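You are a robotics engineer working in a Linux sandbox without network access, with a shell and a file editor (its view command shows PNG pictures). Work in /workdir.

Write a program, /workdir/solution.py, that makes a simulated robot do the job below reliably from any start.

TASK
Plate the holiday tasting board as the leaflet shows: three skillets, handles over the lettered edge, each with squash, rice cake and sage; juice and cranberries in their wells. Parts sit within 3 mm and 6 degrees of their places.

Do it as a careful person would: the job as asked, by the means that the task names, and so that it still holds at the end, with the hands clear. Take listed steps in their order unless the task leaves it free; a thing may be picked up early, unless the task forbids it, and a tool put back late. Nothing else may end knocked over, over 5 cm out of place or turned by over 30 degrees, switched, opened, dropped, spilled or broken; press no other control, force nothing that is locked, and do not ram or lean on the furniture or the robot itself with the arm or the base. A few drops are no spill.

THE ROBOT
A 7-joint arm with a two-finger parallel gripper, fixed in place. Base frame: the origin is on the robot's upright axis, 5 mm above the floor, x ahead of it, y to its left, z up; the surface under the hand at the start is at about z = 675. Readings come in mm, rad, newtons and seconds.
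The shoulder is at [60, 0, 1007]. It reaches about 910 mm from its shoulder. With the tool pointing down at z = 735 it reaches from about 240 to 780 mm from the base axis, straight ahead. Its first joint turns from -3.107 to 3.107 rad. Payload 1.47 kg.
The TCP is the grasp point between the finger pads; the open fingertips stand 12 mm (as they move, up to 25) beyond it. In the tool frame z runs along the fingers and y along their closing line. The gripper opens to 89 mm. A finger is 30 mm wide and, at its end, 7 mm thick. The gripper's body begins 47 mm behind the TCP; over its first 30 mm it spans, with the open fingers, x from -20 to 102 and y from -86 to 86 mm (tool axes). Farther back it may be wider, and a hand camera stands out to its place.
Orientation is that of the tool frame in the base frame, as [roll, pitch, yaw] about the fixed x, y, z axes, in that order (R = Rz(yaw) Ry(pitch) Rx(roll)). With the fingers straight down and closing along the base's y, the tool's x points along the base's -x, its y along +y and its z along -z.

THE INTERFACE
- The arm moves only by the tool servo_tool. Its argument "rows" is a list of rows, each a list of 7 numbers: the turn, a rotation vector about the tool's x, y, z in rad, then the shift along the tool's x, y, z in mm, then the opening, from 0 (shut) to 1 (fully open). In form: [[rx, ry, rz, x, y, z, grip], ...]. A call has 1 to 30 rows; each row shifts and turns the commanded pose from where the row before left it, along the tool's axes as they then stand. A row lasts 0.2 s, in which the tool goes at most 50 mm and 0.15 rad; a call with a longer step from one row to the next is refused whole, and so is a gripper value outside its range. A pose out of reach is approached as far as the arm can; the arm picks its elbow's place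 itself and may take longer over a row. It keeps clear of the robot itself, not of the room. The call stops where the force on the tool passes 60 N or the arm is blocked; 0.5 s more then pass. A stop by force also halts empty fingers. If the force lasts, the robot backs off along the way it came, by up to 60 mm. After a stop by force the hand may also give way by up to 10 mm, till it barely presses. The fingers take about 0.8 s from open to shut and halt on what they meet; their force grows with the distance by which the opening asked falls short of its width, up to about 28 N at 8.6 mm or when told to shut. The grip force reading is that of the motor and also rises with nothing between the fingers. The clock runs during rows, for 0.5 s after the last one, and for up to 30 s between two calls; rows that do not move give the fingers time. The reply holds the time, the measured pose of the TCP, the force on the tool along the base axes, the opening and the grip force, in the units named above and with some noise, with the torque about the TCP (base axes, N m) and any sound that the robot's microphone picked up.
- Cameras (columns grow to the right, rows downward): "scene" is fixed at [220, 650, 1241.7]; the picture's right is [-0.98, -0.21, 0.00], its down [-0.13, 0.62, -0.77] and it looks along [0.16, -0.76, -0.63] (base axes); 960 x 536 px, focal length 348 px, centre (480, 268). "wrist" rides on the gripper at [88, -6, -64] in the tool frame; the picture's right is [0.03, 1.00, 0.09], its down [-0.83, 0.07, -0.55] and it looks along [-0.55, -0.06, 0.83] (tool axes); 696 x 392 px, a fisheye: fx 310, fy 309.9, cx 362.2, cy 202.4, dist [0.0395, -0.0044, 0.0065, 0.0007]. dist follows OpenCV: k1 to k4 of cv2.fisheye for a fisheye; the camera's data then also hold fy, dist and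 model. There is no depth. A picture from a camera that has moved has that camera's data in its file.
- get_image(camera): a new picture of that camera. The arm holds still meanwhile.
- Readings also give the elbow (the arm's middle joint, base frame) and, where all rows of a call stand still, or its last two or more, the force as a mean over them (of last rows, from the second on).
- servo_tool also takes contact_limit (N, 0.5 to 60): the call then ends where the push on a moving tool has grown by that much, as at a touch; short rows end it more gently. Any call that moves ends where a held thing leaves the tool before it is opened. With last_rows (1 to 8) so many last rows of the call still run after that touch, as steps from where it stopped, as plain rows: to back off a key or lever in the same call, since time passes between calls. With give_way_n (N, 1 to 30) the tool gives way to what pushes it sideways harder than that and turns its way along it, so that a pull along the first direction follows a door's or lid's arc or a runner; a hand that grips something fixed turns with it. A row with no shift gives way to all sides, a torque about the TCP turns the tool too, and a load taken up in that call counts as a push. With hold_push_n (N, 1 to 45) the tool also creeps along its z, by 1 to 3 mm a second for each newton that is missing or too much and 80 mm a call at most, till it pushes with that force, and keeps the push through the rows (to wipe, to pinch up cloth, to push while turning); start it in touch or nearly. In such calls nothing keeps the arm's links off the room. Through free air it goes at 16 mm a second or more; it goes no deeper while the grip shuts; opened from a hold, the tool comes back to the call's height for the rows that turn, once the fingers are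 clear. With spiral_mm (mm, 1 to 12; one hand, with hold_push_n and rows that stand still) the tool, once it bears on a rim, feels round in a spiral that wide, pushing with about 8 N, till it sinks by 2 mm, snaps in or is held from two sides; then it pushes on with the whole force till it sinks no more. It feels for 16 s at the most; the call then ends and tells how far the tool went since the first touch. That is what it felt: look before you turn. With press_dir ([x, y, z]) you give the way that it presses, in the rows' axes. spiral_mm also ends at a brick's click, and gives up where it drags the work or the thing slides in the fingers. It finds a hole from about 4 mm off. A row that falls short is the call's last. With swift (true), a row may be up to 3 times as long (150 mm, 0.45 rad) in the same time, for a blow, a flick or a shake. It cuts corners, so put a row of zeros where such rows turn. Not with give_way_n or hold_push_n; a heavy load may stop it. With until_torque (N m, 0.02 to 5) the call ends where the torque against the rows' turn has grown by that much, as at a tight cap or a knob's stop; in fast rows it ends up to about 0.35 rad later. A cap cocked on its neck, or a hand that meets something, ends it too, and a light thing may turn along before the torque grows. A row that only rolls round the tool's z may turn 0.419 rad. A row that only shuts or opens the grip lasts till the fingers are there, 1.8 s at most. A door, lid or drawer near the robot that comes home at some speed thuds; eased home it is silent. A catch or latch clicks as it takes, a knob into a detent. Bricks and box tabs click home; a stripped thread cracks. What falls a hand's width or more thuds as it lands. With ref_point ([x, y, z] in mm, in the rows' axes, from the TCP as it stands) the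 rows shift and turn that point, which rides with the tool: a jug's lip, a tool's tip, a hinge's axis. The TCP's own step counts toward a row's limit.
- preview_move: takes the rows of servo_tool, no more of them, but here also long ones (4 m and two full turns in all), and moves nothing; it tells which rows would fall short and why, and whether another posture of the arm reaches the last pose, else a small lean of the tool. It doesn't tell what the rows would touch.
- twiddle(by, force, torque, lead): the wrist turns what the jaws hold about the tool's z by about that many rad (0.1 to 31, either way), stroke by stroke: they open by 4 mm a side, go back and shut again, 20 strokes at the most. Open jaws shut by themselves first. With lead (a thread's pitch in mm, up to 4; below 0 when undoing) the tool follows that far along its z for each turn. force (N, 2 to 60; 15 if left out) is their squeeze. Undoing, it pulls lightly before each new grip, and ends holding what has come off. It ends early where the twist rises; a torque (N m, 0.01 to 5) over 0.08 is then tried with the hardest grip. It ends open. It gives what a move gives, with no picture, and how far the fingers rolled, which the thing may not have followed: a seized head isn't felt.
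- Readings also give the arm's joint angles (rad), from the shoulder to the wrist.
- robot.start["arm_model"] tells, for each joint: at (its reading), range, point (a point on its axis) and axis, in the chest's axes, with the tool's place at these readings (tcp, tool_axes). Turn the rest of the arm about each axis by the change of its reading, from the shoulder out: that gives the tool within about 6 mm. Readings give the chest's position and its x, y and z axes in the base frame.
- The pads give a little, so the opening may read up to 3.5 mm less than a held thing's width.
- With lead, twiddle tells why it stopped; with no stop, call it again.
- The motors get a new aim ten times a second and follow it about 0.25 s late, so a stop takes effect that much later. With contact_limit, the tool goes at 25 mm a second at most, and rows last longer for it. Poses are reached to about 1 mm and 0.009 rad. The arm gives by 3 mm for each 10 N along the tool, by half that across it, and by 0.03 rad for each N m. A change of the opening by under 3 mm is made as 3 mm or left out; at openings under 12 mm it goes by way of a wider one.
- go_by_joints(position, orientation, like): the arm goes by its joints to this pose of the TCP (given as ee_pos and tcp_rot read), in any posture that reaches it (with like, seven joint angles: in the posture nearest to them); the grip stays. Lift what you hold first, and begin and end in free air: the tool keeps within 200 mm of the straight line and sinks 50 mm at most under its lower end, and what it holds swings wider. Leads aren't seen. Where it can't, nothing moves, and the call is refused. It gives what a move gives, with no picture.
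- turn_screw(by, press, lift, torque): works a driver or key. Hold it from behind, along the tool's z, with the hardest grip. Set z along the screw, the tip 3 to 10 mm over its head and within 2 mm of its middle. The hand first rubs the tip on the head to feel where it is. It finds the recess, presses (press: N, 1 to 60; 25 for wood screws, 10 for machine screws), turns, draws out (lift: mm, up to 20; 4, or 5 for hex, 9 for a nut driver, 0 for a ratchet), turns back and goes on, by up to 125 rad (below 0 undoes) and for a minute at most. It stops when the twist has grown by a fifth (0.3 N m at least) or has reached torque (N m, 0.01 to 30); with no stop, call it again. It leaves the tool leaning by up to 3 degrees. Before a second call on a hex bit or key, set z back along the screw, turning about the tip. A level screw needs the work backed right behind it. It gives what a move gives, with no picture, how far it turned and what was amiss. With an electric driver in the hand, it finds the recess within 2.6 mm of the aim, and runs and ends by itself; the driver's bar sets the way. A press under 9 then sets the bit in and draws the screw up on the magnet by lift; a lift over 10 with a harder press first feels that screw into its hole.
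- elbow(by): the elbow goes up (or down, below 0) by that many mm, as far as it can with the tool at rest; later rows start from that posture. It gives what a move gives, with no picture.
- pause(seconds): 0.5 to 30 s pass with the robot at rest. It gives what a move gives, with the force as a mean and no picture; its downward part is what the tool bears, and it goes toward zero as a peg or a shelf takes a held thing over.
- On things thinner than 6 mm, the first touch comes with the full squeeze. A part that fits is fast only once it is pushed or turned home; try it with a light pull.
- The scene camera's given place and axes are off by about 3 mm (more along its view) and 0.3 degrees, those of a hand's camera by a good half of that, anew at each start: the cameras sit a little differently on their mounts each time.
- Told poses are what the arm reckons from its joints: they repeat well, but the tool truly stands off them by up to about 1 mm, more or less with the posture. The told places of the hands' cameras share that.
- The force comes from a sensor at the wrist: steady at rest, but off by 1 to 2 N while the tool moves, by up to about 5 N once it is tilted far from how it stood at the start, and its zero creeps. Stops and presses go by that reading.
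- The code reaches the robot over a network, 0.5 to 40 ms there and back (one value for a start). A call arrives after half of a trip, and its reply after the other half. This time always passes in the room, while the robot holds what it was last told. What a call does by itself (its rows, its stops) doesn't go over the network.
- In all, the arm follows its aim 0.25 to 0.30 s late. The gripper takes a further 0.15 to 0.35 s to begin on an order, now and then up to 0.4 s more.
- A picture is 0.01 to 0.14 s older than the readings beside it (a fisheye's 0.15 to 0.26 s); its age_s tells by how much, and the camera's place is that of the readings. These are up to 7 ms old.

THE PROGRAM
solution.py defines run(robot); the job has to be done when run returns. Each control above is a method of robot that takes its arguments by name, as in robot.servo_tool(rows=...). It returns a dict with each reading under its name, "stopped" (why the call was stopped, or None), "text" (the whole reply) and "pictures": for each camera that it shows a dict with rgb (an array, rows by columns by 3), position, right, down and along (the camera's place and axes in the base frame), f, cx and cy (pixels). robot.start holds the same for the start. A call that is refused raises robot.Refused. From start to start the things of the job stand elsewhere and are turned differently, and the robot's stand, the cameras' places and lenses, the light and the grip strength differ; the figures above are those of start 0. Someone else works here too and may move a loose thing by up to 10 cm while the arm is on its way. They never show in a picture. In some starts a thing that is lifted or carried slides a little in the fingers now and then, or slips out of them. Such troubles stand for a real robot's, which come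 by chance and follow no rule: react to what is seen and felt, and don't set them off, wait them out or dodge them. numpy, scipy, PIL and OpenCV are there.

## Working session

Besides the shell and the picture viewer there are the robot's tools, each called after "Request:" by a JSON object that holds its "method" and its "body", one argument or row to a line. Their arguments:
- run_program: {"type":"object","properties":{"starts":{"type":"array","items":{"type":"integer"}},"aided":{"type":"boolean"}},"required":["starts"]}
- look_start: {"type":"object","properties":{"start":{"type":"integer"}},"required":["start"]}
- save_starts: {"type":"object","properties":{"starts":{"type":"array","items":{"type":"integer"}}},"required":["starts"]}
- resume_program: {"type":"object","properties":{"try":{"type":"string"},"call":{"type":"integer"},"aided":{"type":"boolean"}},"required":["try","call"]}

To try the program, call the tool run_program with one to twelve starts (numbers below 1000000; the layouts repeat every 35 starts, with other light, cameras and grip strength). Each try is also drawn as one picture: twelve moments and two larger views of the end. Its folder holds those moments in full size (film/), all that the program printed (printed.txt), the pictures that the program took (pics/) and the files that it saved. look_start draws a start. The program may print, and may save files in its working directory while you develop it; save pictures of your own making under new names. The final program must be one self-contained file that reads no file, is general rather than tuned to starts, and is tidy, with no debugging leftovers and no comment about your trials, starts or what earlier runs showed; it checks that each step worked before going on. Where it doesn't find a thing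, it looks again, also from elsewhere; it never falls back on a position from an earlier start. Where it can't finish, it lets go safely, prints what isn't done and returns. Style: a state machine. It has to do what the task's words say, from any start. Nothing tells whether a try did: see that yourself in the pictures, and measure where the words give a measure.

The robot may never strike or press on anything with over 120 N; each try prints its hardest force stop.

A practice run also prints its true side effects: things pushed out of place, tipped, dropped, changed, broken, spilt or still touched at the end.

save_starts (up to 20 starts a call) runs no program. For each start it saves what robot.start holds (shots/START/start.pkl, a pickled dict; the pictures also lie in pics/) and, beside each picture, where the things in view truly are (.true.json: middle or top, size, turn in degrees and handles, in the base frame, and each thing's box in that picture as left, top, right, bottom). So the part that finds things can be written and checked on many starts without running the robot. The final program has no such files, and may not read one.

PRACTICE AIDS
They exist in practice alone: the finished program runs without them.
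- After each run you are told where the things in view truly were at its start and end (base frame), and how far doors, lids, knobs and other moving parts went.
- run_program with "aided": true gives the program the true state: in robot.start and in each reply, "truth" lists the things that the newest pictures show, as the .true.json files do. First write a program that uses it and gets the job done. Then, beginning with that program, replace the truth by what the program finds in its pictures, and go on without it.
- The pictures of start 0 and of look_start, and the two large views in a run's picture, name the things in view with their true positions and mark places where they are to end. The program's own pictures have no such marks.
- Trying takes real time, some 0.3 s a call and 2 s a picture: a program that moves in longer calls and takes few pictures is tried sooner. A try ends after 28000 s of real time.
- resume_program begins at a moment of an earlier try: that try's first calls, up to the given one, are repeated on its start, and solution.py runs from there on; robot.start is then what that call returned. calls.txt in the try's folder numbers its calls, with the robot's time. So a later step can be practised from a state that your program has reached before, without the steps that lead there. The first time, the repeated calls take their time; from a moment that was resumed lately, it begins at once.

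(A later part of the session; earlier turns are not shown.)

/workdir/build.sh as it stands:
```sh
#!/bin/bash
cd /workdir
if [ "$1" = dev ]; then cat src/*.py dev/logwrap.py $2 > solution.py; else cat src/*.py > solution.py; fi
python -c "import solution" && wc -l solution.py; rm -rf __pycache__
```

```bash
cd /workdir && ./build.sh && ls && wc -l solution.py src/*.py && rm -rf /tmp/src_065 && cp -r src /tmp/src_065 && diff -ru /tmp/src_056 src | head -400
```

```text
2056 solution.py
build.sh
dev
pics
runs
shots
solution.py
src
start0
  2056 solution.py
   275 src/a_core.py
   246 src/b_things.py
   563 src/c_vision.py
   295 src/d_plan.py
   677 src/e_job.py
  4112 total
diff -ru /tmp/src_056/c_vision.py src/c_vision.py
--- /tmp/src_056/c_vision.py	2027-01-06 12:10:57.166728226 +0000
+++ src/c_vision.py	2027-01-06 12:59:15.216356361 +0000
@@ -444,6 +444,15 @@
     return max(fits, key=lambda fit: fit[1])
 
 
+def handle_as_seen(view, scale, pose):
+    """A skillet's pose, turned on the spot to where its handle shows: its rim fits at any turn."""
+    outline = part_outline(SKILLET, scale)
+    rim = pose.p + outline.points[:, 2].mean() * UP
+    _, seen = Patch([view], rim, 120, 1.0).best_match(outline, square(rim, 2, 1).reshape(-1, 3),
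+                                                      np.radians(np.arange(360)))
+    return upright(pose.p, seen.yaw)
+
+
 def triangulate(views, kind, scale, pose):
     """The pose of a part whose height is only roughly known: where the views' sights of it cross."""
     face = part_outline(kind, scale).points[:, 2].mean() * UP
diff -ru /tmp/src_056/d_plan.py src/d_plan.py
--- /tmp/src_056/d_plan.py	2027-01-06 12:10:57.166708276 +0000
+++ src/d_plan.py	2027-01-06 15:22:30.677609822 +0000
@@ -57,6 +57,7 @@
     cost: float
     slack: float = 10.0  # how much wider they stand as they go
     drop: float = 0.0    # how far over its seat on the board the part is let go
+    advance: float = 0.0  # how much deeper the fingers go once they are nearly shut
     hinged: bool = False  # the part can swing down between the pads
     rights: bool = False  # it serves to stand a fallen thing up
 
@@ -90,12 +91,17 @@
 
 
 def rim_hold(world, side, angle):
-    """The pads pinch the skillet's leaning wall, and let go before the outer one meets the board."""
-    lean, width, slack = np.arctan(0.81 * world.wide / world.tall), 5.5, 5.0
+    """The pads pinch the skillet's leaning wall, and let go before the outer one meets the board.
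+
+    Only when it is nearly shut can the outer finger pass deep enough between wall and table.
+    The nearer the pinch is to the handle, the less leverage the skillet's weight has on it.
+    """
+    lean, width, slack, advance = np.arctan(0.81 * world.wide / world.tall), 5.5, 5.0, 3.0
     R = tool_pose(0 * UP, angle + side * np.pi / 2, 0, side * lean).R
     tool = Pose(world.scale * (32.0 * heading(angle) + 12.5 * UP) - tip_length(width) * R[:, 2], R)
-    drop = 1.0 - SKILLET.seat * world.tall - (tool @ finger_points(width + slack))[:, 2].min()
-    return Hold(tool, width, 9, 10.0 * (not world.handles_slip), slack, drop)
+    lowest = (tool @ (finger_points(width + slack) + advance * UP))[:, 2].min()
+    drop = 1.0 - SKILLET.seat * world.tall - lowest
+    return Hold(tool, width, 9, 10.0 * (not world.handles_slip) + 2 * np.sin(angle), slack, drop, advance)
 
 
 def fallen_holds(world, kind):
diff -ru /tmp/src_056/e_job.py src/e_job.py
--- /tmp/src_056/e_job.py	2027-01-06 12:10:57.166753596 +0000
+++ src/e_job.py	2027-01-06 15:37:53.537249158 +0000
@@ -24,6 +24,7 @@
     SET_DOWN = auto()
     SET_ASIDE = auto()
     CHECK = auto()
+    REVIEW = auto()
     INSPECT = auto()
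     DONE = auto()
 
@@ -172,8 +173,9 @@
             raise Setback("the views of the board do not agree")
         between_wells = world.board @ (world.wide * np.array([48.0, 22.0, 0.0]))
         height = self.feel_height(between_wells, 30)
-        if height is None:
-            raise Setback("the board is not felt where it was seen")
+        seen = find_moved_board(self.look_at(world.board.p, 300, azimuth(world.board.p)), world)
+        if height is None or seen is None or apart(seen, world.board) > 4:
+            raise Setback("the board is no longer where it was seen")
         board = world.board.at_height(height)
         world.board, world.wide, self.mount, _ = calibrate(views, board, world.wide, True)
         for view in self.sweep_views.values():
@@ -390,6 +392,9 @@
         arm.move([pick], step=5, touch=4, settle=1)
         if norm(arm.pose.p - pick.p) > (5.0 if self.world.is_astray(part) else 2.5):
             raise Setback(f"the fingers met something on their way to the {part.kind.name}")
+        if hold.advance:
+            arm.set_opening(hold.width + 3)
+            arm.move([pick @ Pose(hold.advance * UP)], step=1, touch=3, settle=1)
         miss = Pose((pick.inverse() @ arm.pose.p) * [1, 0, 1])
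         hold.tool, self.plan.put = hold.tool @ miss, self.plan.put @ miss
         if part.kind.soft:
@@ -401,12 +406,13 @@
             arm.set_opening(max(arm.opening, hold.width) + hold.gap)
             raise Setback(f"the fingers did not get hold of the {part.kind.name}")
         part.held, part.well, part.placed = True, None, False
+        width = arm.opening
         self.move_held([approach(pick, 25)], 12)
-        if hold.hinged and not self.stays_level():
-            self.world.handles_slip = True
+        if part.kind is SKILLET and not self.stays_level(width):
+            self.world.handles_slip |= hold.hinged
             arm.move([pick], step=3, touch=6)
             self.let_go(part.pose.p[2], None)
-            raise Setback("the skillet does not stay level when held by its handle")
+            raise Setback("the skillet does not stay level in this hold")
         part.failed_grasps.pop()
         return State.CARRY
 
@@ -435,8 +441,13 @@
         view = self.picture(of_held=True)
         return measure_held_skillet(view, self.world.scale, self.arm.pose, self.plan.hold.tool)
 
-    def stays_level(self):
-        """Once the handles are known to slip, they are a last resort, and some sag is put up with."""
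+    def stays_level(self, width):
+        """A rim that sags prises the jaws open; a handle that sags has to be seen.
+
+        Once the handles are known to slip, they are a last resort, and some sag is put up with.
+        """
+        if not self.plan.hold.hinged:
+            return self.arm.opening < width + 0.9
         tool = self.hold_as_seen()
         return tool is not None and (self.world.handles_slip
                                      or (self.plan.hold.tool @ tool.inverse()).tilt < SLIGHT_SAG)
@@ -450,7 +461,7 @@
         if watched:
             tool = self.move_watched(way)
         else:
-            self.move_held(way, 30)
+            self.move_held(way, 18 if part.kind is SKILLET else 30)
         if plan.well is not None and not self.board_just_found:
             self.board_in_doubt = measure_board(self.picture(), self.world, plan.put.p, np.inf) is None
             if self.board_in_doubt:
@@ -569,7 +580,8 @@
         seated = True
         if part.kind is SKILLET:
             floor = world.place(SQUASH, part.well).p
-            seated = abs((self.feel_height(floor, 30) or np.inf) - floor[2]) < 2
+            depth = -SKILLET.seat * world.tall
+            seated = abs((self.feel_height(floor, 30) or np.inf) - floor[2]) < 0.4 * depth
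         view = self.look_at_well(part, self.arm.pose.yaw)
         reckoned, self.board_just_found = part.pose, False
         if not self.measure(view, part, 12):
@@ -581,25 +593,36 @@
             part.placed = seated and distance < part.kind.tolerance and angle < ANGLE_TOLERANCE
         else:
             part.placed = seated and distance < LIMIT and angle < ANGLE_LIMIT
-        return State.CHOOSE
+        last_skillet = part.kind is SKILLET and all(other.placed for other in world.of_kind(SKILLET))
+        return State.REVIEW if last_skillet else State.CHOOSE
+
+    def review(self):
+        """Before food goes into the skillets, makes sure that none has disturbed another."""
+        return self.look_over(State.CHOOSE)
 
     def inspect(self):
-        """Looks once more at every place, since a later step may have disturbed it."""
-        world = self.world
+        """Looks once more at the whole board, since a later step may have disturbed an earlier one."""
         self.inspections += 1
-        if self.inspections > 3 or not any(part.placed for part in world.parts):
+        if self.inspections > 3 or not any(part.placed for part in self.world.parts):
             return State.DONE
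         self.find_board()
+        return self.look_over(State.DONE)
+
+    def look_over(self, if_all_is_right):
+        """Measures every part that has been placed, and stops at the first fault."""
+        world = self.world
         for layers in (STACK, [POT], [BOTTLE]):
             for well in range(len(layers[0].wells)):
                 parts = [world.at_well(kind, well) for kind in layers if world.is_filled(kind, well)]
                 if not parts:
                     continue
                 self.part = parts[-1]
-                view = self.look_at_well(self.part, azimuth(self.part.pose.p))
+                view = self.look_at_well(parts[0], azimuth(self.part.pose.p))
                 if not self.measure(view, self.part, 12):
                     return State.SEARCH
                 for part in parts:
+                    if part.kind is SKILLET:
+                        part.pose = handle_as_seen(view, world.scale, part.pose)
                     pose, share = measure_part(view, part.kind, world.scale, part.pose, stacked=True)
                     if share > 0.55:
                         part.pose = pose
@@ -607,7 +630,7 @@
                     part.placed = distance < LIMIT and angle < ANGLE_LIMIT
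                 if not all(part.placed for part in parts):
                     return State.CHOOSE
-        return State.DONE
+        return if_all_is_right
 
     # ---- when a step fails, and at the end
 
```

```bash
cd /workdir; cat build.sh; cat dev/verify.py; tail -20 dev/ends.py | cut -c1-600
```

```text
#!/bin/bash
cd /workdir
if [ "$1" = dev ]; then cat src/*.py dev/logwrap.py $2 > solution.py; else cat src/*.py > solution.py; fi
python -c "import solution" && wc -l solution.py; rm -rf __pycache__
"""verify.py RUN [starts]: errors from the end truth, with the board's yaw from the run's last pictures"""
import json
from ends import ENDS
from lib import *
def things(s):
    out=[]
    for c in ('scene','wrist'):
        j=json.load(open(f'/workdir/shots/{s}/pics/000_{c}.true.json'))
        out+= j if isinstance(j,list) else next(v for v in j.values() if isinstance(v,list))
    return out
def views(run,sel):
    out=[]
    for f in sorted(glob.glob(f'/workdir/runs/{run}/pics/*_wrist.png'),key=lambda f:int(f.split('/')[-1].split('_')[0]))[sel]:
        j=json.load(open(f[:-3]+'json')); j['rgb']=cv2.imread(f)[...,::-1].copy(); v=View(j,Pose(),[]); v.clear[240:,90:255]=0; v.clear[240:,465:630]=0; out.append(v)
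    return out
run=sys.argv[1]; ims=[]; names=[]
for s in [int(a) for a in sys.argv[2:]] or ENDS[run]:
    A=np.array([r.split() for r in ENDS[run][s].split(';')],float); b=[x for x in things(s) if 'board' in x['name']][0]
    V=views(f'{run}_start{s}',slice(-10,None)); B0=upright([*A[0,:2],b['foot_top_z'][1]],np.radians(A[0,3])); w0=max(b['size'][:2])/320
    S0=upright([*b['centre'][:2],b['foot_top_z'][1]],np.radians(b['yaw']))
    use=[v for v in views(f'{run}_start{s}',slice(1,16)) if v.shows(S0@board_outline(w0).points).mean()>0.5 and norm((v.pose.p-S0.p)[:2])<250]
    S,w,mount,worst=calibrate(use,S0,w0,True)
    for v in V: v.pose=v.told@mount
    W=World(); W.wide=w; W.tall=[x for x in things(s) if 'bottle' in x['name']][0]['size'][2]/86
    W.board=S if apart(S0,B0)<1.5 else B0
    W.parts=[Part(k,W.place(k,i),i,True) for k in KINDS for i in range(len(k.wells))]
    for _ in range(2):
        L=[W.board.inverse()@m for v in V[:3] if (m:=measure_board(v,W,W.board.p,np.inf)) is not None]
        W.move_board(W.board@upright(np.mean([l.p for l in L],0),np.mean([l.yaw for l in L])),{})
    B=W.board; W.board=Pose(B0.p+np.clip(B.p-B0.p,-.5,.5),B.R); W.wide=w0
    out=[]; wa=0; wd=0
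    for k,kind in enumerate([SKILLET,BOTTLE,SQUASH,RICE,SAGE]):
        e=[]
        for q in A[1+k::5]:
            P=upright(q[:3],np.radians(q[3]))@Pose([0,21.8*w*(kind is SKILLET),0])
            e.append(min((apart(P,W.place(kind,i)),i) for i in range(3)))
            if kind.period: wa=max(wa,abs(np.degrees(wrap(P.yaw-B.yaw,kind.period))))
        assert {i for _,i in e}=={0,1,2} and np.ptp(A[1+k::5,2])<=1,(s,kind.name)
        wd=max(wd,max(e)[0]); out.append(kind.name[:5]+' '+' '.join('%.1f'%x for x,_ in sorted(e,key=lambda x:x[1])))
    W.board=B; W.wide=w; g=W.place(POT,0); v=V[6]; p,share=measure_part(v,POT,W.scale,g,True)
    print(s,'worst %.1f mm %.1f deg | yaw %.2f>%.2f (%d) |'%(wd,wa,np.degrees(S.yaw),np.degrees(B.yaw),A[0,3]),' | '.join(out),'| pot %.1f (%.2f)'%(apart(p,g),share))
    P=B@(w*grid(np.arange(-175,175,.8),np.arange(100,-125,-.8),[0]).reshape(-1,438,3))
    ims.append(torgb(V[1].sample(P,V[1].colour)[0])); names.append(s)
sheet(ims,3,'/tmp/v.png',1.0,names)
291:"515 -75 671 -92;467 -74 684 -92;575 45 715 -63;492 27 685 117;491 27 703 76;490 26 722 -92;470 28 684 -92;571 -78 715 -27;488 -75 685 106;488 -75 703 139;487 -75 722 -92;463 -174 684 -92;573 -16 715 -108;485 -174 685 37;485 -175 703 63;485 -176 722 -92",
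292:"436 129 674 -15;315 107 688 -15;452 187 719 113;320 128 689 -74;321 128 706 0;321 130 726 -15;422 77 688 -15;388 204 719 -94;428 101 689 -109;428 100 706 -169;428 100 726 -15;527 48 688 -17;324 221 719 -110;535 71 689 8;534 70 706 -42;535 71 726 -15",
294:"449 6 670 -82;388 96 683 -82;494 72 712 -93;409 100 684 62;409 100 701 -102;409 99 718 -82;400 0 683 -82;501 13 712 144;422 3 684 165;421 3 701 14;422 3 718 -82;414 -98 683 -83;487 131 712 17;436 -95 684 26;436 -95 701 162;436 -96 718 -82",
295:"478 95 684 107;497 211 696 107;441 17 724 110;537 2 697 -48;536 3 713 -111;537 2 730 -73;560 10 696 107;423 79 724 48;507 104 697 -145;506 104 713 124;507 103 730 -73;529 111 696 107;460 -44 724 -34;475 205 697 87;475 205 713 -125;476 205 730 -73",
296:"562 58 787 -87;502 166 800 -87;615 193 830 113;526 168 801 -24;525 167 818 6;526 166 837 -87;508 55 800 -87;619 127 830 -3;533 56 801 119;532 56 818 153;532 56 837 -87;513 -55 800 -87;623 60 830 42;538 -54 801 -173;537 -54 818 171;537 -55 837 -87",
297:"524 233 702 -74;477 220 715 -74;575 248 744 113;472 319 716 149;471 319 732 -15;471 318 750 -74;505 127 715 -74;559 304 744 -3;498 226 716 -80;497 226 732 106;498 225 750 -74;451 313 715 -76;542 359 744 -124;525 133 716 11;526 133 732 172;526 132 750 -75",
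298:"537 112 712 -2;635 59 726 -2;479 168 757 102;437 89 727 130;439 88 745 112;438 88 764 -2;436 67 726 -2;420 170 757 -89;536 85 727 -1;537 85 745 101;538 85 764 -2;535 63 726 -2;540 167 757 -152;635 81 727 -122;636 81 745 37;636 81 764 -2",
299:"447 36 737 -94;384 -71 751 -93;517 166 783 85;424 150 752 -62;423 150 770 -176;423 149 789 -94;392 40 751 -93;509 32 783 44;417 39 752 80;416 38 770 78;416 38 789 -94;400 151 751 -94;511 99 783 144;410 -72 752 -16;408 -73 770 136;409 -73 789 -94"},
'056':{
300:"469 -54 705 -152;531 32 719 -152;544 -73 751 109;541 13 720 36;540 14 738 160;540 14 757 28;447 -13 719 -152;594 -45 751 173;457 -31 720 121;457 -31 738 29;457 -30 757 28;363 -58 719 -152;493 -101 751 120;372 -76 720 15;373 -75 738 136;372 -75 757 28",
301:"481 -103 706 -114;435 -81 720 -114;558 -70 751 -52;498 4 721 -75;498 4 738 -175;498 3 758 -115;478 13 720 -114;533 -126 751 -130;455 -91 721 44;455 -91 738 -71;455 -91 758 -114;392 -176 720 -114;584 -13 751 132;413 -185 721 -167;412 -185 738 67;412 -186 758 -115",
302:"443 -49 760 68;493 -66 772 75;365 -86 800 116;430 -159 773 85;429 -159 789 84;430 -159 806 -112;450 -168 772 68;389 -26 800 -160;470 -61 773 -14;471 -60 789 -123;471 -61 806 -112;532 30 772 69;341 -146 800 -18;511 40 773 -60;512 39 789 -1;512 39 806 -112",
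303:"569 43 747 -177;669 97 760 -177;693 -6 789 168;669 75 761 172;669 74 777 164;669 76 795 3;568 93 760 -178;632 -10 789 -9;569 71 761 162;569 70 777 -24;569 70 795 3;467 89 760 -178;572 -12 789 34;468 67 761 -27;468 66 777 81;469 67 795 3",
304:"426 -76 842 168;552 -45 858 168;548 -166 895 15;322 -19 859 -132;546 -69 880 86;545 -69 902 -12;438 -21 858 167;481 -151 895 -117;546 -69 859 -153;434 -45 880 -3;434 -45 902 -12;327 4 858 168;414 -137 895 -30;433 -44 859 76;321 -20 880 -153;322 -21 902 -13",
305:"498 -67 722 -90;446 39 736 -90;556 -67 769 99;468 39 737 -9;468 39 756 -106;469 38 776 -90;447 -67 736 -90;555 -4 769 -141;470 -67 737 -66;470 -67 756 -153;470 -67 776 -90;448 -173 736 -90;556 60 769 -87;470 -172 737 -71;471 -173 756 -106;471 -173 776 -90",
306:"444 232 817 -38;326 257 832 -38;429 319 868 157;341 276 833 58;341 275 853 172;341 275 875 -37;410 193 832 -41;480 279 868 -126;425 210 833 72;426 209 853 -77;426 210 875 -38;496 123 832 -38;378 359 868 -57;510 144 833 118;511 143 853 -50;511 142 875 -38",
307:"509 -18 701 -95;470 88 715 -96;570 38 747 5;491 85 716 -42;491 85 734 10;491 85 753 -96;460 -12 715 -95;576 98 747 -32;482 -15 716 18;482 -15 734 -106;481 -15 753 -96;450 -113 715 -95;564 -22 747 165;472 -115 716 21;471 -115 734 24;472 -116 753 -95",
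308:"495 -53 763 -81;420 50 778 -80;535 92 815 98;446 54 780 160;446 54 800 72;445 54 822 -81;440 -64 778 -80;546 24 815 -25;465 -59 780 -3;464 -59 800 78;465 -59 822 -80;460 -175 778 -80;557 -44 815 -8;484 -171 780 -108;484 -171 800 -176;484 -172 822 -81",
309:"560 -51 681 -20;541 -98 693 -20;581 4 722 -62;452 -41 694 -33;452 -42 710 -151;452 -41 728 -20;444 -62 693 -20;461 47 722 -112;549 -77 694 -159;550 -77 710 -147;550 -78 728 -20;641 -137 693 -19;521 25 722 -167;648 -114 694 18;649 -115 710 -96;649 -115 728 -21"},
}
```

```bash
cd /workdir && cmp <(cat src/*.py) solution.py && echo same && grep -n "truth\|open(\|pickle" solution.py
```

```text
same
```

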